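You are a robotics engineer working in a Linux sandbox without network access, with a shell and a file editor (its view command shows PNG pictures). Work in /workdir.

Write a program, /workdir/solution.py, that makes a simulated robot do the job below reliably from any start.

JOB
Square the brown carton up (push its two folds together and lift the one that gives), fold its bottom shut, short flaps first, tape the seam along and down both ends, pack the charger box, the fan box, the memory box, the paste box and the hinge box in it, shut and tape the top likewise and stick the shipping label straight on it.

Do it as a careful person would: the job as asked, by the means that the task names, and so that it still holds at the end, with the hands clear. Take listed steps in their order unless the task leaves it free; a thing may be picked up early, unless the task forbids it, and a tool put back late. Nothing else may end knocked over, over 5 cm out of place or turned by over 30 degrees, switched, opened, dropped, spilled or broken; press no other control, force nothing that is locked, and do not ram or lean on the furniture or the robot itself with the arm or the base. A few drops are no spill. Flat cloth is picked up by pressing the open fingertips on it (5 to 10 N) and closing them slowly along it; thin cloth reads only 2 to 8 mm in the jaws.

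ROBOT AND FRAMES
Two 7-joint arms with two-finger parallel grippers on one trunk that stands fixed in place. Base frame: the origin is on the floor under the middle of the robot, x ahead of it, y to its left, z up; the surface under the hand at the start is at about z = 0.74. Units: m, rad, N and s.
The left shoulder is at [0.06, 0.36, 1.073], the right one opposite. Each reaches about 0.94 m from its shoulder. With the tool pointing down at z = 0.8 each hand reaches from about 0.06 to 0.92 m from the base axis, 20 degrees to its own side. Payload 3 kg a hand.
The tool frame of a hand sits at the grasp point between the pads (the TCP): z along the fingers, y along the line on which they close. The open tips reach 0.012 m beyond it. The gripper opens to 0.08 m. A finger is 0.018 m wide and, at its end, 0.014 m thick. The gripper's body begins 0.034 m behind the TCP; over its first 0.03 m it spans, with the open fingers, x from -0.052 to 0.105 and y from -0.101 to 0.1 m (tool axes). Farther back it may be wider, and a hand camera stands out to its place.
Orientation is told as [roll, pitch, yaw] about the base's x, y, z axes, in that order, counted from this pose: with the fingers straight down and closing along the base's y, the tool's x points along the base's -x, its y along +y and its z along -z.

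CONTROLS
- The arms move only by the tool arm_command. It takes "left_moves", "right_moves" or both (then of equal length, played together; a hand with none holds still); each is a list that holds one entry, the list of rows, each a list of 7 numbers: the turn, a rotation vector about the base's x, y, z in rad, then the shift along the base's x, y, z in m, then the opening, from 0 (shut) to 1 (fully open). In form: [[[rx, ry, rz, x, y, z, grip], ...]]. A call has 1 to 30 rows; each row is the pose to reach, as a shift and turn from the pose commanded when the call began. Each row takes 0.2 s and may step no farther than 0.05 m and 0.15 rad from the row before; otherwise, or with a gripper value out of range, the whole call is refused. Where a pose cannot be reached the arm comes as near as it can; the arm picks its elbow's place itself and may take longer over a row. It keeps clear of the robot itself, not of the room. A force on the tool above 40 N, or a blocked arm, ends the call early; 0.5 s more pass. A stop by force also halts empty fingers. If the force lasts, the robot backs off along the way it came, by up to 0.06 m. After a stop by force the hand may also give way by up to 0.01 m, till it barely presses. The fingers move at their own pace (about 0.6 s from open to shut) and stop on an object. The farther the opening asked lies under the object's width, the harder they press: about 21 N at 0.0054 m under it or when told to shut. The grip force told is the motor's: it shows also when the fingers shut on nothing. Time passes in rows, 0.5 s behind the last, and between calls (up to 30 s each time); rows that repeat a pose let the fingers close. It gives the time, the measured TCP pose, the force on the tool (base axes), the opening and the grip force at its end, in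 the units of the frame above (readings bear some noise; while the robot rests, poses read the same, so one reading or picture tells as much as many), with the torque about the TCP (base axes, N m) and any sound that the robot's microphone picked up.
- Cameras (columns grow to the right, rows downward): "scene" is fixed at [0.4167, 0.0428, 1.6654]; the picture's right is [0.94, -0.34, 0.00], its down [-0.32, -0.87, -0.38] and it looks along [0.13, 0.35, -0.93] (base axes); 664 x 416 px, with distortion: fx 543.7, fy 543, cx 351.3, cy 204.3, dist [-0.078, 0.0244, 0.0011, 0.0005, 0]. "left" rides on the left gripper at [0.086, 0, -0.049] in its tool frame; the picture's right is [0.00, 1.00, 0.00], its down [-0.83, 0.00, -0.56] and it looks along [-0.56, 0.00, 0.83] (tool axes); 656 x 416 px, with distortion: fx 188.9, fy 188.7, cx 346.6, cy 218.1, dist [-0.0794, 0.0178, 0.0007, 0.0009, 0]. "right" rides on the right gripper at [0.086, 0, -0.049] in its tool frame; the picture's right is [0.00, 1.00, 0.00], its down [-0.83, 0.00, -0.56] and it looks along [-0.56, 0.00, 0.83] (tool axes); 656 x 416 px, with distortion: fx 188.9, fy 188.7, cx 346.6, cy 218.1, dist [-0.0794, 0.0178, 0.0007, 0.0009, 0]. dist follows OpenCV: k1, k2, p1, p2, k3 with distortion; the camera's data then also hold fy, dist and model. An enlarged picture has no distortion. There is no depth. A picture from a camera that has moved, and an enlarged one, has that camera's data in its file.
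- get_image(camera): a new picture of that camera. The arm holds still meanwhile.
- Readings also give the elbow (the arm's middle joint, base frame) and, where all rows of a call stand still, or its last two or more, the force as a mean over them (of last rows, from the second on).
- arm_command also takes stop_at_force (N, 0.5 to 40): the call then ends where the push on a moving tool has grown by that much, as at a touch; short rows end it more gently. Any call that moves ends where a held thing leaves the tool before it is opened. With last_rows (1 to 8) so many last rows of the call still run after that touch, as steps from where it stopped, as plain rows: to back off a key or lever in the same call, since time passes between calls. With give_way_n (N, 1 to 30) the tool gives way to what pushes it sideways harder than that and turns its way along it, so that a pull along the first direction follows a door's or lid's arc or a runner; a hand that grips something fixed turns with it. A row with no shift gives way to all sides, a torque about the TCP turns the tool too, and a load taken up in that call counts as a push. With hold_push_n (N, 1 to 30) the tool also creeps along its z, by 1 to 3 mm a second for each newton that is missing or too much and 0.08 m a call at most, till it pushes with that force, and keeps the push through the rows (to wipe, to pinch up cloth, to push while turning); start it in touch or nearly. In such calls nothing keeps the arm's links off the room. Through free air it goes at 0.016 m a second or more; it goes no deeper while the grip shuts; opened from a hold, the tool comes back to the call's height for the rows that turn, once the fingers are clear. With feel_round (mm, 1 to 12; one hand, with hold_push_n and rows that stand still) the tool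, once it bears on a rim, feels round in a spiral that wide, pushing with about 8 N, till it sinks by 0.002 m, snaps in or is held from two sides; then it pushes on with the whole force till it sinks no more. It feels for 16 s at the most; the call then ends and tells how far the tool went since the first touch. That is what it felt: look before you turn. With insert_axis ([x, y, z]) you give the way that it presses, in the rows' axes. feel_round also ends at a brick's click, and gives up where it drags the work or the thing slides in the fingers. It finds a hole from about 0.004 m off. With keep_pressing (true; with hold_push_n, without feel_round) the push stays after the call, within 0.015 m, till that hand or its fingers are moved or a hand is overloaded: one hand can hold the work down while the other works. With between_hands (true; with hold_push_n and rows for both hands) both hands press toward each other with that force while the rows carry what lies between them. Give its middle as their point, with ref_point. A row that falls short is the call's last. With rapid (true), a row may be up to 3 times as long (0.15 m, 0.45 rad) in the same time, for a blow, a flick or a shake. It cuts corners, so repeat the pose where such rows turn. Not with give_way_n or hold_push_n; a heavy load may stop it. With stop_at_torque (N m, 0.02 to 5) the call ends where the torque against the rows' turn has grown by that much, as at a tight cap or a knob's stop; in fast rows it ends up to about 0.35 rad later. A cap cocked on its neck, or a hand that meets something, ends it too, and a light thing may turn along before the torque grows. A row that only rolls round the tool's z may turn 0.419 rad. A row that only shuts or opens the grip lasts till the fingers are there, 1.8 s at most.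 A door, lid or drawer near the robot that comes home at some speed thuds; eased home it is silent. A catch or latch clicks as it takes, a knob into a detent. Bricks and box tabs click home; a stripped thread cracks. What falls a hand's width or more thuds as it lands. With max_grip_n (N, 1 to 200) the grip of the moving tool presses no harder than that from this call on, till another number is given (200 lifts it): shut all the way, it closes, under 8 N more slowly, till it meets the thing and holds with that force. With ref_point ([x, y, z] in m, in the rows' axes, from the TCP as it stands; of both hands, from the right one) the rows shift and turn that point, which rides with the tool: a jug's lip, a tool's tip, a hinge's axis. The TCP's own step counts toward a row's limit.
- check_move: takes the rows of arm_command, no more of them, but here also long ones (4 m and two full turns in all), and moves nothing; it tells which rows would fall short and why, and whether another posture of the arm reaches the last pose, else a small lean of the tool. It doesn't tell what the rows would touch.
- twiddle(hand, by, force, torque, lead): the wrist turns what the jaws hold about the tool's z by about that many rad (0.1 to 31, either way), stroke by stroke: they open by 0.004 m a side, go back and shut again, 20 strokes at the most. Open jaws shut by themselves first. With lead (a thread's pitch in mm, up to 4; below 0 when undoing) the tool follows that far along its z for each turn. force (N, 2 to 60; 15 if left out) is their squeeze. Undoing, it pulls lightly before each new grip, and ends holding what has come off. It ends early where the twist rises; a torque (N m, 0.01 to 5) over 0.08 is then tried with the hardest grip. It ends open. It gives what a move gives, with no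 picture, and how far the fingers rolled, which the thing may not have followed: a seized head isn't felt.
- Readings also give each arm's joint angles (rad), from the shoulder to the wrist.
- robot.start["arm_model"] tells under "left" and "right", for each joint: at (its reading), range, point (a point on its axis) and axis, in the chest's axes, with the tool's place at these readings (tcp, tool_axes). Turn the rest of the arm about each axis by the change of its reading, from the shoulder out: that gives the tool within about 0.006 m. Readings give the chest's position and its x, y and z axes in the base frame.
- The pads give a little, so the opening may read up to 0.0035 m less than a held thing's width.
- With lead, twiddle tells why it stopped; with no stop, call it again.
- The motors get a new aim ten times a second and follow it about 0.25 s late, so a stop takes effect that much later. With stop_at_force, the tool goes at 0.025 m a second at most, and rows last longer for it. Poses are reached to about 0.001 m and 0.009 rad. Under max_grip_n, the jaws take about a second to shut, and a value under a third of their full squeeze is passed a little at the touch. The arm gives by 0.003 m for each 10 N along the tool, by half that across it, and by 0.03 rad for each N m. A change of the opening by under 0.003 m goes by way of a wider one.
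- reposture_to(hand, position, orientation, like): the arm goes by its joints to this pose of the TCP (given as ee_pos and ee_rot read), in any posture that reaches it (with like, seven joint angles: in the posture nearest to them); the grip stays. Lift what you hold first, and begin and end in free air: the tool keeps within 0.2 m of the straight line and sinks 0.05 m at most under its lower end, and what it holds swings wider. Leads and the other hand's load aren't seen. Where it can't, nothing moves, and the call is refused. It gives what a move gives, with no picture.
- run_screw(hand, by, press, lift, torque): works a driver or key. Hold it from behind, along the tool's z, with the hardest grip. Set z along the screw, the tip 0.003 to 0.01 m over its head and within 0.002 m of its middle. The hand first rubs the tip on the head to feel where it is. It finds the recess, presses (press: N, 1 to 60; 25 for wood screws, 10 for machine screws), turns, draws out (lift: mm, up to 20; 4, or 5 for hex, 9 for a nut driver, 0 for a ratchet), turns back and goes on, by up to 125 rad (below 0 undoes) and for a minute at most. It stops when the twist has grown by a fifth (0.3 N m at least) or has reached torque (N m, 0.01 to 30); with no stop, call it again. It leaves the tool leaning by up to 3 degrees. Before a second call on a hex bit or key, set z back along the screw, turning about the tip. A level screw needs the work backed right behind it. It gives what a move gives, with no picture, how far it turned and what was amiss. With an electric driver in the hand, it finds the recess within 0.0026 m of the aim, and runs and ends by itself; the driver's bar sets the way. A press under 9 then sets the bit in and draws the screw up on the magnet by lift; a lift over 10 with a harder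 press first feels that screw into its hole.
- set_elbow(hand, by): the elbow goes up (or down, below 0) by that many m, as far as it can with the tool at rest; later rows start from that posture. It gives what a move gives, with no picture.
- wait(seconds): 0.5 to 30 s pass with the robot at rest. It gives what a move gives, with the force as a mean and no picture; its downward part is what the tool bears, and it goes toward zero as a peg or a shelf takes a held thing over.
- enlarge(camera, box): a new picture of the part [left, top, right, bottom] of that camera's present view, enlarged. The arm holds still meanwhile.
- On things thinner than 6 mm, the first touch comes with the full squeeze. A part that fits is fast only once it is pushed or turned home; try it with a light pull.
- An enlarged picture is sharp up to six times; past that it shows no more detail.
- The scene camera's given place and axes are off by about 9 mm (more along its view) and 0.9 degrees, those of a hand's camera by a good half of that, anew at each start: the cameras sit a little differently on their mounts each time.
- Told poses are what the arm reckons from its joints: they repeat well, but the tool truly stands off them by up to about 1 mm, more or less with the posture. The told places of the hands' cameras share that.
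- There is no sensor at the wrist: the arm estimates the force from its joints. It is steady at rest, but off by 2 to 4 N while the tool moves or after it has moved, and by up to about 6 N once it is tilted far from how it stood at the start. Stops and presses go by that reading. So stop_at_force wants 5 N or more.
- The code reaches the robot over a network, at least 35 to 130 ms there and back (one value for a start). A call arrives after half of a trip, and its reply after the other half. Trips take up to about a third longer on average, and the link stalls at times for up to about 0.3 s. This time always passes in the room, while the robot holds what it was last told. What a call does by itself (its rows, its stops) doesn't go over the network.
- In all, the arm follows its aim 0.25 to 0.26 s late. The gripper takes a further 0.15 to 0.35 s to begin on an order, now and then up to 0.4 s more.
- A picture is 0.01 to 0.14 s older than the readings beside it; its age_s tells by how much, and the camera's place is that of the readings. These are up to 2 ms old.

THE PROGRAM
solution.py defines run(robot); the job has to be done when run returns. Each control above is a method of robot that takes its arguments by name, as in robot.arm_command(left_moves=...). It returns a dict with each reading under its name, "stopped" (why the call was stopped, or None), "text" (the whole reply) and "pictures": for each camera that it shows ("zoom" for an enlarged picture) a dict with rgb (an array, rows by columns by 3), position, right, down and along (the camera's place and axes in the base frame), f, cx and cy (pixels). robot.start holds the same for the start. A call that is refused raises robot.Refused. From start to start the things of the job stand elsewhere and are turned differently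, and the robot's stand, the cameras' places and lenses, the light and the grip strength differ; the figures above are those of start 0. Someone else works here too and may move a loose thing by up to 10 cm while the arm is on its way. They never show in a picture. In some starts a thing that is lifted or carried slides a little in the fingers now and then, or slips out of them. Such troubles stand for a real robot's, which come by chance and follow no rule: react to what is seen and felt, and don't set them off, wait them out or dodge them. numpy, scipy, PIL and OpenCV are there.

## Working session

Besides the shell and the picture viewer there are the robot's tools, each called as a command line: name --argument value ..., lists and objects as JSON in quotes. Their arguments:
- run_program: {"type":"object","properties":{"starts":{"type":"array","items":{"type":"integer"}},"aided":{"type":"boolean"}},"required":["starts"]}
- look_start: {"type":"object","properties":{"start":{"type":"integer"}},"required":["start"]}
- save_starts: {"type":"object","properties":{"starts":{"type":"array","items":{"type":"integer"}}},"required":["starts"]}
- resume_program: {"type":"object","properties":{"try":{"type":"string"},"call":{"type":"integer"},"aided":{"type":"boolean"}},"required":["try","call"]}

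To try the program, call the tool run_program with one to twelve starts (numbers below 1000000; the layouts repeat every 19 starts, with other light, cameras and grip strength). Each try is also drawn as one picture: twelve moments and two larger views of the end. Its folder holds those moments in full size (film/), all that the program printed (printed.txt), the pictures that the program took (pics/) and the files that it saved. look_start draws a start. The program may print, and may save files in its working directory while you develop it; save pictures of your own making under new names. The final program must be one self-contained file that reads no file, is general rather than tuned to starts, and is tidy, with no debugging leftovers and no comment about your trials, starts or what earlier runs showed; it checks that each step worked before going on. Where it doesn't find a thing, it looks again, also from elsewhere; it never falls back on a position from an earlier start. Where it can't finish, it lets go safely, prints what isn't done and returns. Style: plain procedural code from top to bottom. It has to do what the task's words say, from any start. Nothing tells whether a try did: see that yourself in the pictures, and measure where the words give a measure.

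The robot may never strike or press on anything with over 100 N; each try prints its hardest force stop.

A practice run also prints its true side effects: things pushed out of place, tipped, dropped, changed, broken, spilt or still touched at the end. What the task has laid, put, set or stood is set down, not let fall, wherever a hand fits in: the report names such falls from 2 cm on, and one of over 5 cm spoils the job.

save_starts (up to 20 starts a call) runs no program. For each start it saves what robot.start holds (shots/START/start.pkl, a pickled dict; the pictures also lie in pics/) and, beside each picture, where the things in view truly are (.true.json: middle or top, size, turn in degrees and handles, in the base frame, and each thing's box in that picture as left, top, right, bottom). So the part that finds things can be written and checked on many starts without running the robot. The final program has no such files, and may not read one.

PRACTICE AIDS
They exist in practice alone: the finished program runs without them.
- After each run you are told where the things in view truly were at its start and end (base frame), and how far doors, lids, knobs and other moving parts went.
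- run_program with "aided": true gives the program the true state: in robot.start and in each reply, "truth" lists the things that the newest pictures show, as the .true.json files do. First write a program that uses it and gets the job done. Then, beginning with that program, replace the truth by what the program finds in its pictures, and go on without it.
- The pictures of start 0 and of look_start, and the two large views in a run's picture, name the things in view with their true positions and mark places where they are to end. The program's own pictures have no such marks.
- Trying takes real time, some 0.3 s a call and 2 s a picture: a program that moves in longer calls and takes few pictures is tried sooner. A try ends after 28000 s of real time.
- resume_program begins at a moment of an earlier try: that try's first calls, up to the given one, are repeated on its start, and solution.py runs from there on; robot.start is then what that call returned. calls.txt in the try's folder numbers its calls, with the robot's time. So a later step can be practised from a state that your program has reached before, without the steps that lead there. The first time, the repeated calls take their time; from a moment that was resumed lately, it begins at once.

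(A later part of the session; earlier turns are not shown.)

```bash
cd /workdir; grep -n "park(\|roomiest(\|LOOKS" dev/sol/*.py; cat dev/sol/60_pack.py; cat dev/sol/90_run.py
```

```text
dev/sol/30_motion.py:260:def roomiest(paths, costs, *but):
dev/sol/30_motion.py:278:def park(hand):
dev/sol/45_find.py:13:LOOKS = ((0.13, 0.4, 90, 0), (0.1, 0.37, 0, 15), (0.22, 0.33, 30, 30), (0.27, 0.38, 160, 0))
dev/sol/45_find.py:50:    for pose in LOOKS:
dev/sol/45_find.py:68:    views = look(*LOOKS[1])
dev/sol/45_find.py:76:    for pose in (*LOOKS[2:], LOOKS[0]):
dev/sol/55_tape.py:74:    park(giver)
dev/sol/55_tape.py:90:    _, hand, best = roomiest(paths, [abs(tilt) / 10 for _, tilt in ways], "gun", *BOXES)
dev/sol/55_tape.py:93:    park(OTHER[hand])
dev/sol/55_tape.py:101:        require(locate("gun", sum((look(*pose) for pose in LOOKS), [])), "the gun is not to be seen")
dev/sol/55_tape.py:110:    _, hand, best = roomiest(paths, [cost for *_, cost in ways], "gun", *BOXES)
dev/sol/55_tape.py:113:    park(OTHER[hand])
dev/sol/60_pack.py:36:    cost, hand, best = roomiest([box_path(place, grip, *np.linspace(0.22, 0, 12)) for grip in grips], costs, name)
dev/sol/60_pack.py:73:    cost, hand, best = roomiest(paths, costs, name)
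dev/sol/60_pack.py:78:    park(OTHER[hand])
dev/sol/60_pack.py:93:    park(OTHER[hand])
dev/sol/70_label.py:60:        park(OTHER[hand])
dev/sol/70_label.py:74:    if not locate("label", views + look(*LOOKS[1])):
dev/sol/70_label.py:89:    park(OTHER[hand])


# ---------------------------------------------------------------- packing

# Per box: its place along the carton, the height of what it lies on, and the hand's roll.
# Two go to the ends first; the others make a pile in the middle, which leaves the short flaps room.
PACKING = {"memory": (0.045, 0.007, 24), "paste": (-0.036, 0.006, -24), "charger": (0.008, 0.0055, 7),
           "fan": (0.005, 0.0335, 0), "hinge": (0.006, 0.0555, 0)}
ASKEW_WIDTH = 0.02      # how much wider a box may read that sits askew in the jaws


def askew(place, yaw):
    """How far a hand that is turned from a box's length by yaw is off square with the box."""
    return wrap(yaw, 180 if place[3] > place[4] else 90)


def box_path(place, grip, *heights):
    """Poses at heights over the grip on a box; a grip is the hand's yaw from the box's length, its tilt and its play."""
    yaw, tilt, play = grip
    opening = ((place[4] + 0.018 * abs(sin(askew(place, yaw)))) / cos(askew(place, yaw)) + play) / 0.08
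    tool = turn(Z, place[2] + yaw) @ turn(Y, tilt) @ DOWN
    return [(at(place, (0, 0, place[5] + 0.002 + height)), tool, opening) for height in heights]


def packing_tilt(name, tilt):
    """The tilt of the hand in the carton; on top of the pile it may stay nearer to the tilt that it gripped with."""
    return 20 if PACKING[name][1] < 0.02 else np.clip(tilt, 5, 22)


def plan_pick(name, place):
    """The best way to pick a box up from a place: its cost, the hand and the grip."""
    grips = [grip for grip in itertools.product(range(0, 360, 15), (-16, -4, 8, 20, 32), (0.012, 0.022))
             if abs(askew(place, grip[0])) <= 30 and box_path(place, grip, 0)[0][2] <= 1
             and abs(grip[1] - packing_tilt(name, grip[1])) < 26]
    costs = [0.02 * abs(askew(place, yaw)) + 0.02 * abs(tilt - 8) + 30 * (0.022 - play) for yaw, tilt, play in grips]
    cost, hand, best = roomiest([box_path(place, grip, *np.linspace(0.22, 0, 12)) for grip in grips], costs, name)
    return cost, hand, grips[best]


def free_place(name):
    """A place near by to which a box can slide and where it is easy to pick up: its cost and the place."""
    place, blocks, options = PLACES[name], obstacles(name), []
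    outline = [(x * place[3], y * place[4], 0.012) for x, y in itertools.product(np.linspace(-0.5, 0.5, 7), repeat=2)]
    for far, bearing in itertools.product((0.03, 0.06, 0.09, 0.13), range(0, 360, 30)):
        goal = place + (far * cos(bearing), far * sin(bearing), 0, 0, 0, 0)
        swept = np.vstack([at(now, outline) for now in np.linspace(place, goal, 7)[1:]])
        if np.all(np.abs(goal[:2] - PLACES["table"][:2]) < np.divide(TABLE_SIZE, 2) - 0.05):
            options.append((min(2 * lack(clearance(swept, 0, blocks), 0.004), CRAMPED) + 15 * far, tuple(goal)))
    best = (np.inf, tuple(place))
    for cost, goal in sorted(options):
        if cost + 0.5 < best[0]:
            best = min(best, (cost + plan_pick(name, vec(*goal))[0], goal))
    return best[0], vec(*best[1])


def drag_path(place, goal, tool, point):
    """Poses in which the fingertips' edges come down on a point of a box's top, draw it to the goal and leave it."""
    heights = (0.22, 0.16, 0.12, 0.08, 0.04, 0.01)
    lifts = [height * Z - min(height, 0.1) * tool[:, 2] * (1.3, 1.3, 0) for height in heights]
    way, touching = vec(*(goal - place)[:2], 0), fingertip(at(place, place[3:] * (*point, 1)), Z, tool, 0.06)
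    shifts = [*lifts, *np.linspace(0, way, 4) - 0.0025 * Z, *way + lifts[::-1]]
    return [shifted(touching, shift) for shift in shifts]


def drag_free(name, worth):
    """Draws a box that is hemmed in to where it lies free, if that costs less than it is worth; tells whether it did."""
    place, (later, goal) = PLACES[name], free_place(name)
    ways = list(itertools.product(range(0, 360, 20), (-28, -12, 12, 26, 42), (0, -20, 20),
                                  ((0, 0), *itertools.product((-0.25, 0.25), (-0.15, 0.15)))))
    paths = [drag_path(place, goal, turn(Z, yaw) @ turn(Y, tilt) @ turn(X, roll) @ DOWN, point)
             for yaw, tilt, roll, point in ways]
    costs = [0.03 * abs(tilt) + 0.06 * abs(roll) + 1.5 * any(point) for _, tilt, roll, point in ways]
    cost, hand, best = roomiest(paths, costs, name)
    if cost + later >= worth:
        return False
    speeds = [0.2] * 4 + [0.08] * 2 + [0.012] + [0.04] * 4 + [0.2] * 5
    steps = [{hand: pose, "speed": speed} for pose, speed in zip(paths[best], speeds)]
    park(OTHER[hand])
    prepare(*steps, but=[name])
    follow(*steps[:4])
    look_closely(name, hand)
    follow(*steps[4:])
    PLACES[name] = goal
    return True


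def pick(name, hand, grip):
    """Lifts a box and gives its corners in the tool's frame; one that stands on a narrow side is tipped over instead."""
    def over(place, *heights, speed=0.2):
        return [{hand: pose, "speed": speed} for pose in box_path(place, grip, *heights)]

    place = PLACES[name]
    park(OTHER[hand])
    prepare(*over(place, 0.22, 0), but=[name])
    follow(*over(place, 0.06))
    seen = look_closely(name, hand)
    follow(*over(seen, 0.02))
    require(not follow(*over(seen, 0, speed=0.025), stop_at_force=10), f"the fingers meet something at the {name} box")
    if place[5] > BOXES[name][2] + 0.003:
        aside = max((moved(seen, side * (place[5] + 0.015) * Y) for side in (1, -1)),
                    key=lambda goal: clearance(shape(name, goal)[0], 0, obstacles(name, "table")))
        follow(*over(aside, 0, 0.12, speed=0.06))
        return None
    set_grip(0, hand)
    require(holds(hand, place[4], ASKEW_WIDTH), f"the jaws do not close on the {name} box")
    LIFTED[name], (position, tool, _) = seen, AIM[hand]
    follow({hand: shifted(AIM[hand], 0.02 * Z), "speed": 0.06}, {hand: shifted(AIM[hand], 0.22 * Z)})
    aligned = seen + (0, 0, askew(place, grip[0]), 0, 0, 0)
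    return (shape(name, aligned)[0] - position) @ tool


def packing_step(hand, along, height, tilt, roll, opening, speed=0.2):
    pose = vec(-0.00025 * tilt, along, height), turn(X, roll) @ turn(Y, tilt) @ DOWN, opening
    return placed(PLACES["top"][:3] - (0, 0, 90), {hand: pose, "speed": speed})[0]


def put_in(name, hand, grip, corners):
    """Sets a box down in the carton, by touch, and leaves it."""
    (along, floor, roll), tilt = PACKING[name], packing_tilt(name, grip[1])
    height = floor + 0.001 - (corners @ (turn(X, roll) @ turn(Y, tilt) @ DOWN).T)[:, 2].min()
    astray = sum(BOXES[other][2] for other in LIFTED if other != name and abs(PACKING[other][0]) < 0.02)
    path = [packing_step(hand, along, now, tilt, roll, 0) for now in (0.25, height + 0.03, height - astray)]
    prepare(*path, but=[name])
    follow(path[1])
    follow(dict(path[2], speed=0.018), stop_at_force=8)
    require(holds(hand, PLACES[name][4], ASKEW_WIDTH), f"the {name} box slipped out of the fingers")
    opening = ROBOT[hand + "_opening"] / 0.08 + 0.13
    set_grip(opening, hand)
    del PLACES[name], LIFTED[name]
    if along > 0.02:
        # Shut fingers push the first box on toward the end wall, which gives the pile more room.
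        follow(packing_step(hand, along, 0.075, tilt, roll, opening), packing_step(hand, 0.009, 0.075, tilt, 12, 0, 0.04),
               packing_step(hand, 0.009, 0.05, tilt, 12, 0))
        follow(packing_step(hand, 0.009, 0.028, tilt, 12, 0, 0.02), packing_step(hand, 0.03, 0.03, tilt, 22, 0, 0.02),
               stop_at_force=8)
    follow({hand: shifted(AIM[hand], (TABLE + 0.25 - AIM[hand][0][2]) * Z)})


def fell_inside(name, views):
    """Whether a box that slipped from the fingers lies in the carton."""
    inside = at(PLACES["top"], block((0, 0, 0.04), (*INNER, 0.08)))
    if locate(name, views):
        return clearance(at(PLACES[name], [0.04 * Z]), 0, [inside]) < 0
    return shows(views, name, [inside]) > 0.015


def pack(name):
    for attempt in range(TRIES + 1):
        if name not in PLACES:
            return
        views = move_carton("top", PLACES["packing"])
        if name in LIFTED and fell_inside(name, views):
            del PLACES[name]
            return
        if not locate(name, views):
            find(name)
        cost, hand, grip = plan_pick(name, PLACES[name])
        if cost > ROOMY * (1 + attempt) and drag_free(name, cost - 1):
            continue
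        require(hand, f"no hand reaches the {name} box")
        corners = pick(name, hand, grip)
        if corners is not None:
            put_in(name, hand, grip, corners)
    require(name not in PLACES, f"the {name} box does not lie flat")


# ---------------------------------------------------------------- the job

def let_go():
    """Lowers what a hand still holds till it touches, opens the hands and lifts them clear."""
    call("wait", seconds=1)
    for hand in SIDE:
        try:
            AIM[hand] = (*pose_now(hand), AIM[hand][2])
            if AIM[hand][2] == 0 and ROBOT[hand + "_opening"] > 0.01:
                follow({hand: shifted(AIM[hand], (TABLE + 0.02 - AIM[hand][0][2]) * Z), "speed": 0.025}, stop_at_force=8)
            set_grip(min(ROBOT[hand + "_opening"] / 0.08 + 0.2, 1), hand)
            follow({hand: shifted(AIM[hand], np.clip(TABLE + 0.36 - AIM[hand][0][2], 0, 0.2) * Z), "speed": 0.1})
        except (Trouble, ROBOT["link"].Refused) as trouble:
            print(f"The {hand} hand could not get clear: {trouble}")


def succeeds(title, job, *arguments):
    """Does a job, anew after each trouble; tells whether it worked."""
    for _ in range(3 * TRIES):
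        try:
            job(*arguments)
            return True
        except (Trouble, ROBOT["link"].Refused) as trouble:
            print(f"Trouble in {title}: {trouble}.")
            let_go()
    return False


def run(robot):
    for state in (ROBOT, CAMERAS, PLACES, LIFTED, TAPED):
        state.clear()
    ROBOT.update(robot.start, link=robot, sounds="")
    for hand in SIDE:
        model_arm(hand, robot.start)
        AIM[hand] = (*pose_now(hand), 1.0)

    packing = [(f"packing the {name} box", pack, name) for name in PACKING]
    jobs = [("finding the things", survey), ("squaring the carton up", square_up),
            ("folding the bottom", fold_shut, "bottom"), ("taping the bottom", tape_shut, "bottom"),
            ("turning the carton over", open_for_packing), *packing,
            ("folding the top", fold_shut, "top"), ("taping the top", tape_shut, "top"),
            ("sticking the label on", stick_label), ("pressing the label down", press_label)]
    for done, job in enumerate(jobs):
        if not succeeds(*job):
            print(f"Not done: {', '.join(title for title, *_ in jobs[done:])}.")
            return
    print("The carton is packed, taped and labelled.")
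```

```bash
cd /workdir; cat dev/sol/45_find.py; cat dev/build.py; cat dev/lg.sh; cat dev/rv.py; ls; ls runs 2>/dev/null | tail -15
```

```text
def shows(views, name, parts, behind=()):
    """The share of the parts' pixels that have the thing's colour, leaving out those that others cover."""
    votes = np.concatenate([likeness(view, name)[(paint(view, parts) > paint(view, behind)) & (view["free"] > 0)]
                            for view in views])
    return np.sum(votes > 0) / max(len(votes), 20)


# ---------------------------------------------------------------- finding

# Poses to look from: distance from the table's near edge, height, yaw and lean.
LOOKS = ((0.13, 0.4, 90, 0), (0.1, 0.37, 0, 15), (0.22, 0.33, 30, 30), (0.27, 0.38, 160, 0))
SEEN = 0.38     # the least share of a thing's outline that has to show


def look(ahead, height, yaw, lean):
    """Views of both hands' cameras from above the table."""
    x, y, _ = spot(ahead, -0.04)
    prepare(both(lambda side: look_pose(side, min(x, 0.64), y + 0.2 * side, height, yaw, lean)))
    return [take_view(hand) for hand in SIDE]


def yaws_of(name, yaw):
    return np.arange(0, 180, 10) if name in BOXES else yaw + np.arange(-40, 41, 5)


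def ways_to_lie(name):
    """A thing's last place on each side that it may have fallen on."""
    if name == "gun":
        rises = (0, 0.025, *(HINGE[end]["long"] for end in HINGE if end in PLACES))
        ways = [*itertools.product((0, 180), [0], rises), *GUN_ON_EDGE]
        return [vec(*spot(0.3, 0, yaw), *way) for yaw in range(0, 360, 90) for way in ways]
    return [vec(*PLACES[name][:3], *np.take(BOXES[name], order)) for order in ((0, 1, 2), (0, 2, 1), (1, 2, 0))]


def locate(name, views, reach=0.12):
    """Updates the place of a thing that is within reach of where it was, or fell; tells whether it was seen."""
    lasts, reach = (ways_to_lie(name), 0.45) if name in LIFTED else ([PLACES[name]], reach)
    guesses = [PLACES[name]] + [search(views, name, last, reach, yaws_of(name, last[2])) for last in lasts]
    place, quality = max((fit(views, {name: guess})[name] for guess in guesses), key=lambda result: result[1])
    if quality >= SEEN:
        PLACES[name] = place
    return quality >= SEEN


def find(name):
    """Looks for a thing from one side after another; gives the views that show it."""
    views = []
    for pose in LOOKS:
        views += look(*pose)
        if locate(name, views, 0.12 if len(views) == 2 else 0.45):
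            return views
    raise Trouble(f"the {name} is not to be seen")


def look_closely(name, hand, reach=0.015):
    """The place of a thing as a hand near it sees it, provided that it lies within reach of where it should."""
    place = PLACES[name]
    seen, quality = fit([take_view(hand)], {name: place})[name]
    require(quality >= SEEN and distance(place, seen) < reach and abs(seen[2] - place[2]) < 10, f"the {name} has moved")
    return (place + seen) / 2 if distance(place, seen) < 0.007 else seen


def survey():
    """Finds the table and all things on it, and with them the errors of the cameras' mounts."""
    PLACES["table"] = vec(0.7, (AIM["left"][0][1] + AIM["right"][0][1]) / 2 - 0.05, 0)
    views = look(*LOOKS[1])
    grid = table_grid(PLACES["table"], 0.65, 0.005)
    plan = sum(sample(likeness(view, "table"), project(view, grid)) for view in views) > 0.5
    rows, columns = np.flatnonzero(plan.sum(1) > 60), np.flatnonzero(plan.sum(0) > 30)
    require(len(rows) and len(columns), "the table is not to be seen")
    corner = grid[rows[0], columns[-1]]
    PLACES["table"] = vec(corner[0] + TABLE_SIZE[0] / 2, corner[1] - TABLE_SIZE[1] / 2, 0)

    for pose in (*LOOKS[2:], LOOKS[0]):
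        views += look(*pose)
    PLACES["leaflet"] = search(views, "leaflet", spot(0.45, 0), 0.12, np.arange(-12, 13, 3))
    for name, sizes in {"gun": (0, 0, 0), "label": FEEDER[2:], "flat": (), **BOXES}.items():
        PLACES[name] = search(views[:4], name, vec(*spot(0.3, 0), *sizes), 0.4, yaws_of(name, 0))
    found = {}
    for names in [("label", *BOXES)] * 3 + [("gun",), ("flat",), ("leaflet",)]:
        found.update(fit(views, {name: PLACES[name] for name in names}, calibrate=len(names) > 1))
        PLACES.update({name: place for name, (place, _) in found.items()})
    for name, (_, quality) in found.items():
        if quality < SEEN and name != "leaflet":
            find(name)
    PLACES["feeder"] = PLACES["label"]
"""build.py final | build.py [last=N] [snap=1] [resume=RUNDIR:JOB] [extra=file]"""
import sys,glob,pickle,base64,py_compile
src=''.join(open(f).read() for f in sorted(glob.glob('/workdir/dev/sol/*.py')))
if 'final' not in sys.argv:
    o=dict(a.split('=') for a in sys.argv[1:]); opt={'first':0,'last':int(o.get('last',99)),'snap':int(o.get('snap',1)),'png':int(o.get('png',0))}; state=''
    opt.update(peek=o.get('peek','').split(','),rows=int(o.get('rows',30)),size=float(o.get('size',.55)))
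    if 'resume' in o:
        d,j=o['resume'].split(':'); d=glob.glob('/workdir/runs/'+d)[0]; D=pickle.load(open(d+'/dev.pkl','rb')); s=dict(D['states'][int(j)],start=D['start']); opt['first']=int(j)
        import json,numpy as np
        s['start'].setdefault('scene',{k:np.array(v) for k,v in json.load(open(d+'/pics/000_scene.json')).items()}) if 'scene' not in s['start'] else 0
        state=base64.b64encode(pickle.dumps(s)).decode(); print('resume',d,'call',s['n'],'t',s['ROBOT']['time_s'],open(d+'/calls.txt').read().splitlines()[s['n']-2:s['n']+1])
    src+='\n_OPT = %r\n_STATE = %r\n'%(opt,state)+(open(o['extra']).read() if 'extra' in o else '')+open('/workdir/dev/devtail.py').read()
open('/workdir/solution.py','w').write(src); py_compile.compile('/workdir/solution.py',doraise=True); print(len(src.splitlines()),'lines')
#!/bin/bash
# lg.sh RUNGLOB JOB [JOBEND] : log of a job without routine lines
for d in /workdir/runs/$1; do echo "== $(basename $d)"; awk -v a="JOB $2 " -v b="JOB $((${3:-$2}+1)) " 'index($0,a)==1{p=1} index($0,b)==1{p=0} p' $d/log.txt | grep -vE "^    fit |^JOB" | awk '/STOPPED|REFUSED|\[/ || !/prepare:[0-9]+<look|mv prepare/' | sed -e 's/(cpu [0-9.]*)//' -e 's/(the readings are.*measured one//' -e 's/-0\([,)]\)/0\1/g' -e 's/e(0,0,0) //g' -e 's/prepare:[0-9]*<//' | cut -c1-${W:-200} | head -${N:-200}; done
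"""offline replay of a run's views"""
import os; os.environ['OMP_NUM_THREADS']='1'; os.environ['OPENBLAS_NUM_THREADS']='1'
import sys,glob,pickle,copy,types,numpy as np,cv2
np.set_printoptions(precision=3,suppress=True,linewidth=220)
def load():
    src=''.join(open(f).read() for f in sorted(glob.glob('/workdir/dev/sol/*.py'))); M=types.ModuleType('sol'); open('/tmp/sol.py','w').write(src); exec(compile(src,'/tmp/sol.py','exec'),M.__dict__); cv2.setNumThreads(1); return M
class Run:
    def __init__(s,pat,M=None):
        s.d=glob.glob('/workdir/runs/'+pat)[0]; s.D=pickle.load(open(s.d+'/dev.pkl','rb')); s.M=M or load(); s.V={v['n']:v for v in s.D['views']}
        files=sorted(f for f in glob.glob(s.d+'/pics/*.png') if not os.path.basename(f).startswith('000'))[-len(s.V):]
        for v,f in zip(s.D['views'],files): v['file']=f; assert v['camera'] in f or 'zoom' in f,(f,v['camera'])
        for h in s.M.SIDE: s.M.model_arm(h,s.D['start'])
    def state(s,n):
        M=s.M; v=s.V[n]
        for k,x in (('PLACES','places'),('CAMERAS','cameras'),('ROBOT','robot')): getattr(M,k).clear(); getattr(M,k).update(copy.deepcopy(v[x]))
        if len(M.PLACES.get('gun',()))==4: M.PLACES['gun']=M.vec(*M.PLACES['gun'],0,0)
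        for h in M.SIDE: M.AIM[h]=(*M.pose_now(h),M.ROBOT[h+'_opening']/.08)
    def view(s,n):
        M=s.M; v=s.V[n]; s.state(n); p=dict(v['pic'],rgb=cv2.imread(v['file'])[:,:,::-1],n=n)
        M.ROBOT['link']=types.SimpleNamespace(get_image=lambda camera:{'pictures':{camera:p}}); return M.take_view(v['camera'])
    def truth(s,*ns):
        return {t['name']:t for n in ns for t in (s.V[n]['truth'] or [])}
    def carton(s,ns,near):
        """true place of the standing carton (x,y,yaw,skew) from wall centres/inside"""
        T=s.truth(*ns); M=s.M; t=T.get('brown carton inside'); w=[T[k] for k in T if k.endswith(' wall') and 'carton' in k]
        if not t or not w: return None
        lw=w[0]['now'] if 'back' not in w[0]['name'] else 180-w[0]['now']; yaw=near+M.wrap(t['yaw']-near,180); up=t['top'][2]>.87
        skew=(90-lw)*(1 if up else -1); front=M.turn(M.Z,t['yaw'])@M.vec(0,-1,0); sgn=np.sign(front@M.turn(M.Z,yaw)[:,1])
        return M.vec(*M.moved(M.vec(*t['top'][:2],yaw),(-sgn*.075*M.sin(skew),sgn*.075*(1-M.cos(skew)),0)),skew)
def draw(M,v,things,k=2,like=None,crop=None):
    im=np.clip(v['rgb'],0,255).astype(np.uint8)[:,:,::-1]
    if like: im=np.dstack([(127+120*M.likeness(v,like)).astype(np.uint8)]*3)
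    im=cv2.resize(im,None,fx=k,fy=k,interpolation=cv2.INTER_CUBIC); im[cv2.resize(v['free'],None,fx=k,fy=k)<.5,1]//=2; pts=[]
    for i,(n,p) in enumerate(things):
        for part in (M.shape(n,p) if isinstance(n,str) else p):
            h=cv2.convexHull(M.project(v,part).astype(np.float32),returnPoints=False)[:,0]; P=np.vstack([np.linspace(part[a],part[b],6) for a,b in zip(h,np.roll(h,-1))]); q=(M.project(v,P)+.5)*k-.5; pts.append(q)
            cv2.polylines(im,[np.round(q*16).astype(np.int32)],True,((255,255,0),(0,0,255),(0,255,0))[i%3],1,cv2.LINE_AA,4)
    if crop:
        c=(np.vstack(pts).min(0)+np.vstack(pts).max(0))/2; im=cv2.getRectSubPix(im,crop,tuple(np.round(c)+.5))
    return im
__pycache__
dev
pics
runs
shots
solution.py
start0
v
074_start129
074_start130
074_start131
075_start121
075_start126
075_start132
075_start133
075_start134
075_start135
075_start136
075_start137
075_start138
075_start139
075_start140
075_start141
```

```bash
cd /workdir; cat dev/sol/70_label.py; cat dev/devtail.py; W=220 N=60 dev/lg.sh '075_start140' 3
```

```text
# ---------------------------------------------------------------- the label

def label_pose(point, pitch, swing, side, opening):
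    """Jaws that lie in a plane pitched down along x, turned in it by swing, with their foremost corner at a point."""
    plane = turn(Y, pitch)
    reach = 0.009 * abs(sin(swing)) + TIP * cos(swing)
    return point - reach * plane[:, 0], plane @ turn(Z, swing) @ axes(X, side * Y), opening


def peel_path(pitch, swing, side):
    """Poses that take the label's overhanging end between the jaws, bend it up and lift it off the feeder."""
    bend = vec(-LABEL[0] / 6, 0, FEEDER[2])
    pinch = bend + 0.001 * Z - LABEL_GRIP * turn(Y, pitch)[:, 0]
    points = [(bend + (-0.044, 0, 0.13), 0.4), (bend + (-0.044, 0, 0.06), 0.4), (bend + (-0.044, 0, 0.004), 0.4),
              (bend - 0.019 * X, 0.4), (pinch, 0.4), (pinch, 0), (pinch + 0.18 * Z, 0)]
    return [placed(PLACES["label"], {"left": label_pose(point, pitch, swing, side, opening)})[0]["left"]
            for point, opening in points]


def lay_path(swing, side):
    """Poses that set the label's free end on the carton, roll it down and slide the jaws off it."""
    end = LABEL_SPOT + (LABEL[0] / 2, 0, 0.0005)
    keys = ((0.1, 53, 40, 0, 0), (0.02, 53, 40, 0, 0), (0, 53, 40, 0, 0), (0, 40, 42, 0, 0), (0, 30, 50, 0, 0),
            (0, 20, 58, 0, 0), (0, 10, 65, 0, 0), (0, 3, 70, 0, 0), (0, 3, 70, 0.12, 0), (0, 3, 70, 0.12, 0),
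            (0, 3, 70, 0.12, 0.03), (0.08, 3, 70, 0.12, 0.04))
    return [placed(PLACES["top"], {"left": label_pose(
        end + height * Z - LABEL[0] * 2 / 3 * turn(Y, slope)[:, 0] - (LABEL_GRIP + back) * turn(Y, pitch)[:, 0],
        pitch, swing, side, opening)})[0]["left"] for height, slope, pitch, opening, back in keys]


def plan_label():
    """The hand and the turn of it that suit both taking and laying the label best."""
    blocks = obstacles("label")
    turns = list(itertools.product(range(-20, 51, 10), (-1, 1)))
    plans = []
    for hand in SIDE:
        lay = postures(hand, [lay_path(*choice)[:8:2] for choice in turns], blocks)[0].min(1)
        for pitch in (30, 40, 50):
            paths = [peel_path(pitch, *choice) for choice in turns]
            peel = postures(hand, [path[::2] for path in paths], blocks)[0].min(1)
            for (swing, side), path, cost in zip(turns, paths, lay + peel):
                cost += 8 * lack(hand_room(path, blocks)[0].min(), 0.015) + 0.01 * abs(swing) + 0.1 * abs(pitch - 40)
                cost += 8 * lack(hand_room(lay_path(swing, side), blocks)[0].min(), 0.01)
                plans.append((cost, hand, pitch, swing, side))
    require(min(plans)[0] < 25, "no hand reaches the label")
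    return min(plans)[1:]


def take_label():
    """Peels the label off the feeder; gives the hand and how it is turned."""
    def on_feeder():
        return shows([take_view(hand)], "label", shape("label", PLACES["label"])) > 0.6

    for _ in range(TRIES):
        PLACES["feeder"] = PLACES["label"]
        hand, pitch, swing, side = plan_label()
        path = [{hand: pose, "speed": 0.08} for pose in peel_path(pitch, swing, side)]
        park(OTHER[hand])
        prepare(*path, but=["label"])
        if on_feeder():
            follow(*path[:5])
            set_grip(0, hand)
            follow(dict(path[-1], speed=0.04))
            if not on_feeder():
                return hand, swing, side
        find("label")
    raise Trouble("the label does not come off the feeder")


def stick_label():
    views = find("top")
    if not locate("label", views + look(*LOOKS[1])):
        find("label")
    hand, swing, side = take_label()
    path = [{hand: pose, "speed": 0.03} for pose in lay_path(swing, side)]
    prepare(*path, but=["label"])
    follow(*path)
    PLACES["label"] = vec(*moved(PLACES["top"], LABEL_SPOT)[:3], LABEL_SPOT[2])


def press_label():
    carton = PLACES["top"]
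    hand = min(SIDE, key=lambda hand: distance(AIM[hand][0], carton))
    presses = placed(carton, *[{hand: fingertip(LABEL_SPOT + (x, 0, height), Z, DOWN, 0.3), "speed": speed}
                               for x in (0.038, 0, -0.038) for height, speed in ((0.01, 0.1), (-0.003, 0.01), (0.012, 0.05))])
    above = {hand: shifted(presses[0][hand], 0.1 * Z)}
    park(OTHER[hand])
    prepare(above, *presses, but=["label"])
    follow(*presses, above)
    find("label")
    require(abs(wrap(PLACES["label"][2] - carton[2], 180)) < 5, "the label is not straight")


# ================================================================ DEV TAIL
import sys as _sys, pickle as _pk, time as _time, copy as _copy, base64 as _b64, traceback as _tb
_LOG = open('log.txt', 'w'); _D = {'n': 0, 'job': -1, 'states': {}, 'views': [], 'truth': {}, 'finds': []}
_LOW = ('call', 'follow', 'travel', 'set_grip', '<listcomp>', '<lambda>', '<dictcomp>', 'run', '_w', '_m', '_where', '<genexpr>', '_job', 'succeeds')
def _log(*a): print(*a, file=_LOG, flush=True)
def _f(v, k=1, d=0): return '(' + ','.join('%.*f' % (d, x * k) for x in v) + ')'
def _pl(p): return '(%.4f,%.4f' % tuple(p[:2]) + ''.join(',%.1f' % x for x in p[2:] if abs(x) > .1 or x == 0 or x == p[2]) + ')'
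def _where():
    f = _sys._getframe(); st = []
    while f:
        if f.f_globals is globals() and f.f_code.co_name not in _LOW: st.append('%s:%d' % (f.f_code.co_name, f.f_lineno - f.f_code.co_firstlineno))
        f = f.f_back
    return st
class _Stop(BaseException): pass
class _Proxy:
    def __init__(s, robot): s._r = robot; s.Refused = robot.Refused; s.start = robot.start
    def __getattr__(s, name):
        def _m(**kw):
            st = _where(); w = '<'.join(st[:3 if st and st[0].startswith(('prepare', 'take_view')) else 1])
            try: r = getattr(s._r, name)(**kw)
            except s.Refused as e:
                _log('  REFUSED', name, kw.get('hand', ''), w, str(e)[:300]); raise
            _D['n'] += 1
            for t in r.get('truth') or []: _D['truth'][t['name']] = dict(t, n=_D['n'])
            if name in ('get_image', 'enlarge'):
                p = next(iter(r['pictures'].values()))
                _D['views'].append({'n': _D['n'], 'camera': kw['camera'], 'where': w, 'truth': r.get('truth'), 'places': _copy.deepcopy(PLACES), 'cameras': _copy.deepcopy(CAMERAS),
                    'png': cv2.imencode('.png', np.asarray(p['rgb'], np.uint8))[1].tobytes() if _OPT.get('png') else None,
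                    'pic': {k: v for k, v in p.items() if k != 'rgb'}, 'robot': {k: v for k, v in ROBOT.items() if k not in ('link', 'pictures', 'truth', 'text')}})
                p['n'] = _D['n']
                return r
            o = '#%d t%.0f %s %s' % (_D['n'], r['time_s'], {'arm_command': 'mv', 'reposture_to': 'rp'}.get(name, name), w)
            for h in SIDE:
                if h + '_moves' in kw or name == 'wait':
                    e = np.array(r[h + '_ee_pos']) - AIM[h][0] - (kw[h + '_moves'][0][-1][3:6] if name != 'wait' else 0)
                    o += ' |%s e%s F%s o%.1f' % (h[0], _f(e, 1000), _f(r[h + '_force']), r[h + '_opening'] * 1000)
            if 'hand' in kw: o += ' %s q%s' % (kw['hand'][0], _f(r[kw['hand'] + '_joint angles'], 1, 1)) + ' dq%.2f' % np.abs(np.array(r[kw['hand'] + '_joint angles']) - kw.get('like', 0)).max()
            if r['stopped']: o += ' STOPPED ' + str(r['stopped'])[:200]
            for k in r:
                if not any(x in k for x in ('_ee_', '_force', 'torque', 'opening', 'joint', 'elbow', 'chest', 'truth', 'pictures', 'text', 'time_s', 'stopped', 'stops so', 'mean force', 'hardest press')): o += ' [%s: %s]' % (k, str(r[k])[:200])
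            if _peeking(st) and 'right_moves' in kw: o += ' T' + _f(r['right_ft_torque'], 1, 1) + ' g%.0f' % r['right_grasp_force']
            _log(o)
            if _peeking(st) and not st[0].startswith('prepare'):
                ROBOT.update(r); _peek()
            return r
        return _m
def _peeking(st): return any(x.split(':')[0] in _OPT.get('peek', ()) for x in st[:1])
def _peek(size=None):
    c = _D['scene']; p = PLACES.get('bottom', PLACES.get('top', PLACES.get('flat'))); d = vec(p[0], p[1], .9) - c['position']; z = d @ c['along']; size = size or _OPT.get('size', .55)
    u, v, w = c['cx'] + c['f'] * (d @ c['right']) / z, c['cy'] + c['f'] * (d @ c['down']) / z, c['f'] * size / z / 2
    try: ROBOT['link'].enlarge(camera='scene', box=[int(max(0, u - w)), int(max(0, v - .7 * w)), int(min(663, u + w)), int(min(415, v + .7 * w))])
    except ROBOT['link'].Refused: ROBOT['link'].get_image(camera='scene')
    T = {k: t for k, t in _D['truth'].items() if t['n'] == _D['n']}; o = '       peek'
    for k in ('brown carton inside', 'brown carton', 'brown carton back wall'):
        if k in T: t = T[k]; o += ' %s%s %s' % (k[13:], _f(t.get('top', t.get('centre')), 1000), t.get('yaw', '')); break
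    for h in [h for h in SIDE if 'red tape gun' in T and .01 < ROBOT[h + '_opening'] < .03]:
        t = T['red tape gun']; p, R = pose_now(h); o += ' gun in tool %s h%s' % (_f((t['centre'] - p) @ R, 1000), _f((t['handles'][0] - p) @ R, 1000))
    _log(o, _flaps())
_follow = follow
def follow(*a, **k):
    global ROWS
    ROWS = _OPT.get('rows', 30) if _peeking(_where()) else 30
    return _follow(*a, **k)
def _true(name):
    T = _D['truth']; k = {'gun': 'red tape gun', 'label': 'shipping label', 'leaflet': 'carton leaflet'}.get(name, name + ' box')
    if name in ('flat', 'bottom', 'top'):
        t = T.get('brown carton inside')
        if not t: return None
        a = t['yaw'] + 90
        if name == 'flat': return vec(t['top'][0] + .04 * cos(a) + .075 * sin(a), t['top'][1] + .04 * sin(a) - .075 * cos(a), a), t['n']
        return vec(*t['top'][:2], t['yaw']), t['n']
    if k not in T: return None
    t = T[k]; p = vec(*t['centre'][:2], t['yaw'] + 90 * (name in ('label', 'leaflet')))
    return (moved(p, -.0965 * X) if name == 'leaflet' else p), t['n']
def _cmp(name):
    t = _true(name); p = PLACES[name]
    return '%s %s' % (name, _pl(p)) + ('' if t is None else ' ERR%s %.1f%s' % (_f(p[:2] - t[0][:2], 1000), wrap(p[2] - t[0][2], 90 if name == 'fan' else 180), '' if _D['n'] - t[1] < 8 else ' (old)'))
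def _flaps():
    T = _D['truth']
    return ' '.join('%s=%.0f' % (''.join(w[0] for w in k.split()[2:]), t['now']) for k, t in sorted(T.items()) if 'now' in t and 'carton' in k and _D['n'] - t['n'] < 3)
def _hook(name, after):
    f = globals()[name]
    def _w(*a, **k):
        t = _time.process_time(); r = f(*a, **k); _log('   ', name, after(r, *a), '(cpu %.1f)' % (_time.process_time() - t)); return r
    globals()[name] = _w
def _fitted(r, views, guesses, *a):
    _D['finds'].append({'views': [v.get('n') for v in views], 'guesses': guesses, 'result': r})
    return ' '.join('%s q%.0f' % (n, 100 * v[1]) for n, v in r.items())
def _brief(r): return str([_pl(x) if isinstance(x, np.ndarray) and x.ndim == 1 and len(x) > 2 else x for x in (r if isinstance(r, tuple) else [r])])[:160]
_hook('fit', _fitted)
_hook('locate', lambda r, name, *a: '%s %s %s' % (r, _cmp(name), _flaps() if name in HINGE else ''))
_hook('survey', lambda r: '\n      '.join([''] + [_cmp(n) for n in PLACES] + ['%s mount %s %s table %s' % (h, _f(c['mount'][:3], 1000), _f(c['mount'][3:], 1, 1), _f(c['table'], 1, 2)) for h, c in CAMERAS.items()]))
_hook('shows', lambda r, views, name, *a: '%s %.2f' % (name, r))
for _n in ('best_place', 'plan_squaring', 'free_place', 'plan_label'): _hook(_n, lambda r, *a: _brief(r))
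def _save(): _pk.dump({k: _D[k] for k in ('states', 'views', 'finds', 'start')}, open('dev.pkl', 'wb'))
_succeeds = succeeds
def _job(title, f, *a):
    _D['job'] += 1; j = _D['job']
    if j < _OPT['first']: return True
    if j == _OPT['first'] and _STATE:
        s = _pk.loads(_b64.b64decode(_STATE)); _D['n'] = s['n']
        for k in ('PLACES', 'CAMERAS', 'AIM', 'ROBOT', 'LIFTED', 'TAPED'): globals()[k].update(s.get(k, {}))
        if len(PLACES.get('gun', ())) == 4: PLACES['gun'] = vec(*PLACES['gun'], 0, 0)
        if '_patch' in globals(): _patch()
    _D['states'][j] = _copy.deepcopy({'n': _D['n'], 'PLACES': PLACES, 'CAMERAS': CAMERAS, 'AIM': AIM, 'LIFTED': LIFTED, 'TAPED': TAPED, 'ROBOT': {k: v for k, v in ROBOT.items() if k not in ('link', 'pictures', 'truth', 'text')}})
    if j > _OPT['last']: raise _Stop
    _log('JOB', j, f.__name__, a, 'at call', _D['n']); ok = _succeeds(title, f, *a)
    if _OPT.get('snap'): ROBOT['link'].get_image(camera='scene'); _log('    END', j, _flaps())
    return ok
succeeds = _job
_run, _let_go = run, let_go
def let_go():
    _log('TROUBLE', '<'.join(f.name for f in _tb.extract_tb(_sys.exc_info()[2])[:1:-1]), str(_sys.exc_info()[1])[:150]); ROBOT['link'].get_image(camera='scene'); [ROBOT['link'].get_image(camera=h) for h in SIDE]; _let_go()
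def run(robot):
    p = _Proxy(robot)
    _D['now'] = robot.start
    if _STATE: p.start = _pk.loads(_b64.b64decode(_STATE))['start']
    _D['start'] = {k: v for k, v in p.start.items() if k not in ('pictures', 'truth', 'text')}
    _D['scene'] = _D['start']['scene'] = p.start.get('scene') or {k: np.array(v) for k, v in p.start['pictures']['scene'].items() if k != 'rgb'}
    try: _run(p); _log('RETURNED job', _D['job'])
    except _Stop: _log('STOPPED AS ASKED')
    except Exception: _log('CRASH', _tb.format_exc()[-1200:])
    finally: _save()
_roomiest = roomiest
def roomiest(*a):
    r = _roomiest(*a); w = _where()
    if not any(x.startswith('free_place') for x in w): _log('    roomiest', w[1], '%.1f' % r[0], r[1], r[2])
    return r
== 075_start140
    locate True bottom (0.4686,0.1005,14.2,1.6,85.5,84.9,55.4,55.5) ERR(-1,0) 0.2 bbf=53 bw=91 fbf=53 ftf=1 lbf=90 lw=89 rbf=90 rw=89 
    locate True gun (0.5503,-0.1880,13.0,0.0,0.0,0.0) ERR(-1,2) 0.0 (old)  
#97 t272 rp use_gun:6<tape_shut:4 l q(0.5,-0.4,0.0,2.5,0.0,1.0,-2.4) dq0.00
#99 t276 rp take_gun:3<use_gun:7 r q(0.4,-0.3,-0.1,2.6,-0.1,0.5,0.2) dq0.00
#101 t279 mv take_gun:4 |r e(0,1,0) F(1,2,-1) o47.9
#103 t281 mv take_gun:6 |r e(0,0,1) F(0,0,1) o47.9
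#104 t283 mv take_gun:7 |r F(1,0,-2) o47.9
#105 t284 mv take_gun:8 |r F(0,-1,0) o22.0
#106 t286 mv take_gun:13 |r F(2,-1,-7) o22.0
#107 t288 mv take_gun:13 |r F(1,3,-6) o22.0
#108 t290 rp use_gun:10<tape_shut:4 r q(0.9,-0.4,-0.7,2.6,-0.5,0.5,0.4) dq0.01
#110 t296 mv run_tape:4 |l e(1,-1,7) F(2,1,5) o42.9 |r e(-89,-223,-74) F(2,3,-2) o0.0 STOPPED stopped in row 22 (right hand): the held thing left the tool; the commanded pose is now the measured one [heard: thud]
#111 t299 mv use_gun:15 |l e(-1,0,-2) F(1,0,-2) o43.7 |r e(0,-3,1) F(0,0,-2) o0.0
TROUBLE follow<follow<run_tape<use_gun stopped in row 22 (right hand): the held thing left the tool; the commanded pose is now the measured one
#115 t301 wait let_go:2 |l e(-1,0,-2) F(2,0,-1) o43.7 |r e(0,-3,1) F(0,0,-1) o0.0
#116 t302 mv let_go:8 |l F(1,0,-1) o59.7
#117 t303 mv let_go:9 |l e(1,1,0) F(1,0,-2) o59.7
#118 t305 mv let_go:8 |r F(1,2,0) o16.0
#119 t306 mv let_go:9 |r F(1,2,0) o16.0
    locate True gun (0.4542,-0.2089,41.8,178.3,-4.3) ERR(-2,3) 0.8  
    roomiest return_gun:12 0.4 left 0
#143 t362 rp park:1<return_gun:15 r q(0.1,-0.6,0.0,2.4,0.0,1.4,-1.5) dq0.01
#145 t366 rp take_gun:3<return_gun:16 l q(0.4,0.0,0.4,2.1,-0.5,1.5,-2.6) dq0.38
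#146 t368 rp take_gun:3<return_gun:16 l q(1.1,0.1,0.0,2.1,-0.7,1.7,-2.3) dq0.05
#147 t369 rp take_gun:3<return_gun:16 l q(1.2,0.3,0.1,1.8,-0.8,1.6,-1.8) dq0.09
  REFUSED reposture_to left take_gun:3<return_gun:16 it found no way there; nothing moved
#148 t371 rp take_gun:3<return_gun:16 l q(1.5,0.3,-0.2,1.9,-1.0,1.9,-1.4) dq0.05
#149 t372 rp take_gun:3<return_gun:16 l q(1.6,0.4,-0.3,1.8,-1.0,2.0,-1.1) dq0.05
#150 t374 rp take_gun:3<return_gun:16 l q(1.5,0.5,-0.2,1.7,-0.8,1.8,-1.0) dq0.03
  REFUSED reposture_to left take_gun:3<return_gun:16 it found no way there; nothing moved
#151 t375 rp take_gun:3<return_gun:16 l q(1.4,0.5,-0.1,1.5,-0.7,1.6,-1.0) dq0.01
  REFUSED reposture_to left take_gun:3<return_gun:16 it found no way there; nothing moved
#152 t376 rp take_gun:3<return_gun:16 l q(1.2,0.6,0.0,1.5,-0.6,1.5,-1.0) dq0.02
  REFUSED reposture_to left take_gun:3<return_gun:16 it found no way there; nothing moved
  REFUSED reposture_to left take_gun:3<return_gun:16 it found no way there; nothing moved
#153 t378 rp take_gun:3<return_gun:16 l q(1.4,0.6,-0.1,1.6,-0.8,1.8,-0.9) dq0.03
  REFUSED reposture_to left take_gun:3<return_gun:16 it found no way there; nothing moved
  REFUSED reposture_to left take_gun:3<return_gun:16 it found no way there; nothing moved
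#154 t380 rp take_gun:3<return_gun:16 l q(1.6,0.9,-0.4,1.3,-1.1,2.3,-0.5) dq0.02
#155 t381 rp take_gun:3<return_gun:16 l q(1.6,1.0,-0.5,1.2,-1.2,2.4,-0.5) dq0.04
#156 t382 rp take_gun:3<return_gun:16 l q(1.5,0.9,-0.3,1.2,-1.0,2.1,-0.6) dq0.03
  REFUSED reposture_to left take_gun:3<return_gun:16 it found no way there; nothing moved
#157 t384 rp take_gun:3<return_gun:16 l q(1.3,0.8,-0.2,1.3,-0.8,1.8,-0.8) dq0.00
  REFUSED reposture_to left take_gun:3<return_gun:16 it found no way there; nothing moved
#158 t385 rp take_gun:3<return_gun:16 l q(1.3,0.7,-0.1,1.3,-0.6,1.6,-0.9) dq0.02
  REFUSED reposture_to left take_gun:3<return_gun:16 it found no way there; nothing moved
TROUBLE require<prepare<take_gun<return_gun an arm finds no way to its next pose
#162 t387 wait let_go:2 |l F(0,0,-1) o79.4 |r F(0,-1,-2) o80.2
#163 t388 mv let_go:8 |l F(1,-1,-1) o79.4
#164 t389 mv let_go:9 |l e(0,0,-85) F(1,0,-3) o79.4 [left hand out of reach, approached as far as the arm can: row 2 (row 2: the arm would meet the other arm; short by 0.012 m and 0.0 rad)]
#165 t390 mv let_go:8 |r F(1,0,-2) o80.2
#166 t391 mv let_go:9 |r F(1,0,-2) o80.2
    locate True gun (0.4544,-0.2087,41.8,178.5,-4.4) ERR(-2,3) 0.8  
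    roomiest return_gun:12 0.4 left 0
#190 t447 rp park:1<return_gun:15 r q(0.1,-0.6,0.0,2.4,0.0,1.4,-1.5) dq0.02
#192 t450 rp take_gun:3<return_gun:16 l q(0.7,0.1,0.1,2.1,-0.6,1.4,-2.6) dq0.02
#193 t452 rp take_gun:3<return_gun:16 l q(1.1,0.3,0.1,2.0,-0.9,1.5,-2.3) dq0.04
#194 t453 rp take_gun:3<return_gun:16 l q(1.2,0.4,0.1,1.8,-0.9,1.5,-1.8) dq0.06
  REFUSED reposture_to left take_gun:3<return_gun:16 it found no way there; nothing moved
#195 t456 rp take_gun:3<return_gun:16 l q(1.5,0.5,-0.1,1.9,-1.3,2.0,-1.4) dq0.03
```

```bash
cd /workdir; W=260 N=40 dev/lg.sh '075_start138' 5; cat dev/ed.py
```

```text
== 075_start138
    locate True top (0.3752,0.1688,89.3,-0.4,-47.8,-47.6,-44.5,-40.0) ERR(0,1) 0.3 btf=-42 ftf=-43 ltf=-48 lw=89 rtf=-48 rw=89 
    locate True memory (0.5511,0.2348,96.9) ERR(-1,1) 0.9  
    roomiest plan_pick:6 20.0  0
    free_place [np.float64(2.5256726726675067), '(0.6030,0.2048,96.9)'] 
    roomiest drag_free:8 1.1 left 840
#181 t474 rp park:1<drag_free:13 r q(0.1,-0.6,0.0,2.4,0.0,1.4,-1.5) dq0.01
#183 t477 rp drag_free:14<pack:11 l q(0.1,0.1,0.0,2.1,0.2,1.1,-2.4) dq0.00
#185 t481 mv drag_free:15 |l F(-1,0,-1) o4.1
#187 t485 mv drag_free:17 |l e(-39,-6,-220) F(-1,0,3) o4.3 STOPPED stopped in row 19 (left hand): the force on the tool passed its limit at 40 N 
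TROUBLE follow<follow<drag_free stopped in row 19 (left hand): the force on the tool passed its limit at 40 N (the readings are from after the stop); the commanded pose is now the me
#191 t487 wait let_go:2 |l F(-1,0,2) o4.1 |r F(0,0,-1) o80.0
#192 t488 mv let_go:8 |l F(-2,1,2) o20.3
#193 t491 mv let_go:9 |l e(0,1,-1) F(1,0,-1) o20.3
#194 t492 mv let_go:8 |r F(0,1,-1) o80.0
#195 t493 mv let_go:9 |r F(0,1,0) o80.0
    locate True top (0.3752,0.1693,89.3,-0.5,-47.6,-48.2,-44.8,-40.5) ERR(0,1) 0.3 btf=-42 ftf=-43 ltf=-48 lw=89 rtf=-48 rw=89 
    locate True memory (0.5820,0.2180,97.1) ERR(0,2) 0.1  
    roomiest plan_pick:6 7.6 left 51
    free_place [np.float64(2.081221192522096), '(0.6080,0.2030,97.1)'] 
    roomiest drag_free:8 0.6 left 840
#201 t510 rp park:1<drag_free:13 r q(0.1,-0.6,0.0,2.4,0.0,1.4,-1.5) dq0.01
#203 t513 rp drag_free:14<pack:11 l q(0.1,0.2,0.1,2.0,0.2,1.1,-2.4) dq0.01
#205 t516 mv drag_free:15 |l F(-1,2,0) o5.8
#207 t523 mv drag_free:17 |l F(1,2,0) o5.8
    locate True top (0.3753,0.1692,89.4,-0.5,-47.5,-48.3,-44.7,-40.9) ERR(0,1) 0.4 btf=-42 ftf=-43 ltf=-48 lw=89 rtf=-48 rw=89 
    locate True memory (0.6079,0.2021,98.0) ERR(0,1) 1.0  
    roomiest plan_pick:6 1.6 left 49
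#213 t532 rp park:1<pick:6 r q(0.1,-0.6,0.0,2.4,0.0,1.4,-1.5) dq0.01
#215 t535 rp pick:7<pack:14 l q(0.3,0.2,0.0,2.0,-0.1,1.0,-0.5) dq0.06
#217 t538 mv pick:8 |l e(0,0,1) F(0,2,3) o70.8
#219 t539 mv pick:10 |l F(-1,2,2) o70.8
#220 t540 mv pick:11 |l F(0,0,2) o70.8
#221 t541 mv pick:17 |l F(0,0,1) o40.9
#222 t543 mv pick:20 |l e(-1,0,0) F(0,0,0) o40.9
#223 t546 rp put_in:6<pack:16 l q(0.4,-0.2,0.1,2.5,-0.2,1.4,0.7) dq0.07
#225 t548 mv put_in:7 |l F(2,-1,2) o40.9
#226 t551 mv put_in:8 |l F(0,1,2) o40.9
#227 t552 mv put_in:11 |l F(0,1,2) o50.8
#228 t554 mv put_in:15 |l F(1,1,2) o0.0
#229 t557 mv put_in:17 |l F(0,-1,2) o0.0
import glob
def sub(a,b,n=1):
    fs=[f for f in sorted(glob.glob('/workdir/dev/sol/*.py')) if a in open(f).read()]
    assert len(fs)==1,(fs,a[:80]); s=open(fs[0]).read(); assert n==0 or s.count(a)==n,(s.count(a),a[:80]); open(fs[0],'w').write(s.replace(a,b))
def func(name,text):
    """replace top-level function name by text ('' deletes)"""
    import re
    for f in sorted(glob.glob('/workdir/dev/sol/*.py')):
        s=open(f).read(); m=re.search(r'^def %s\(.*?(?=\n\n\n|\n\Z)'%name,s,re.S|re.M)
        if m:
            t=text.strip('\n'); open(f,'w').write(s[:m.start()]+t+s[m.end():] if t else s[:m.start()].rstrip('\n')+s[m.end():]); return
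    raise KeyError(name)
```

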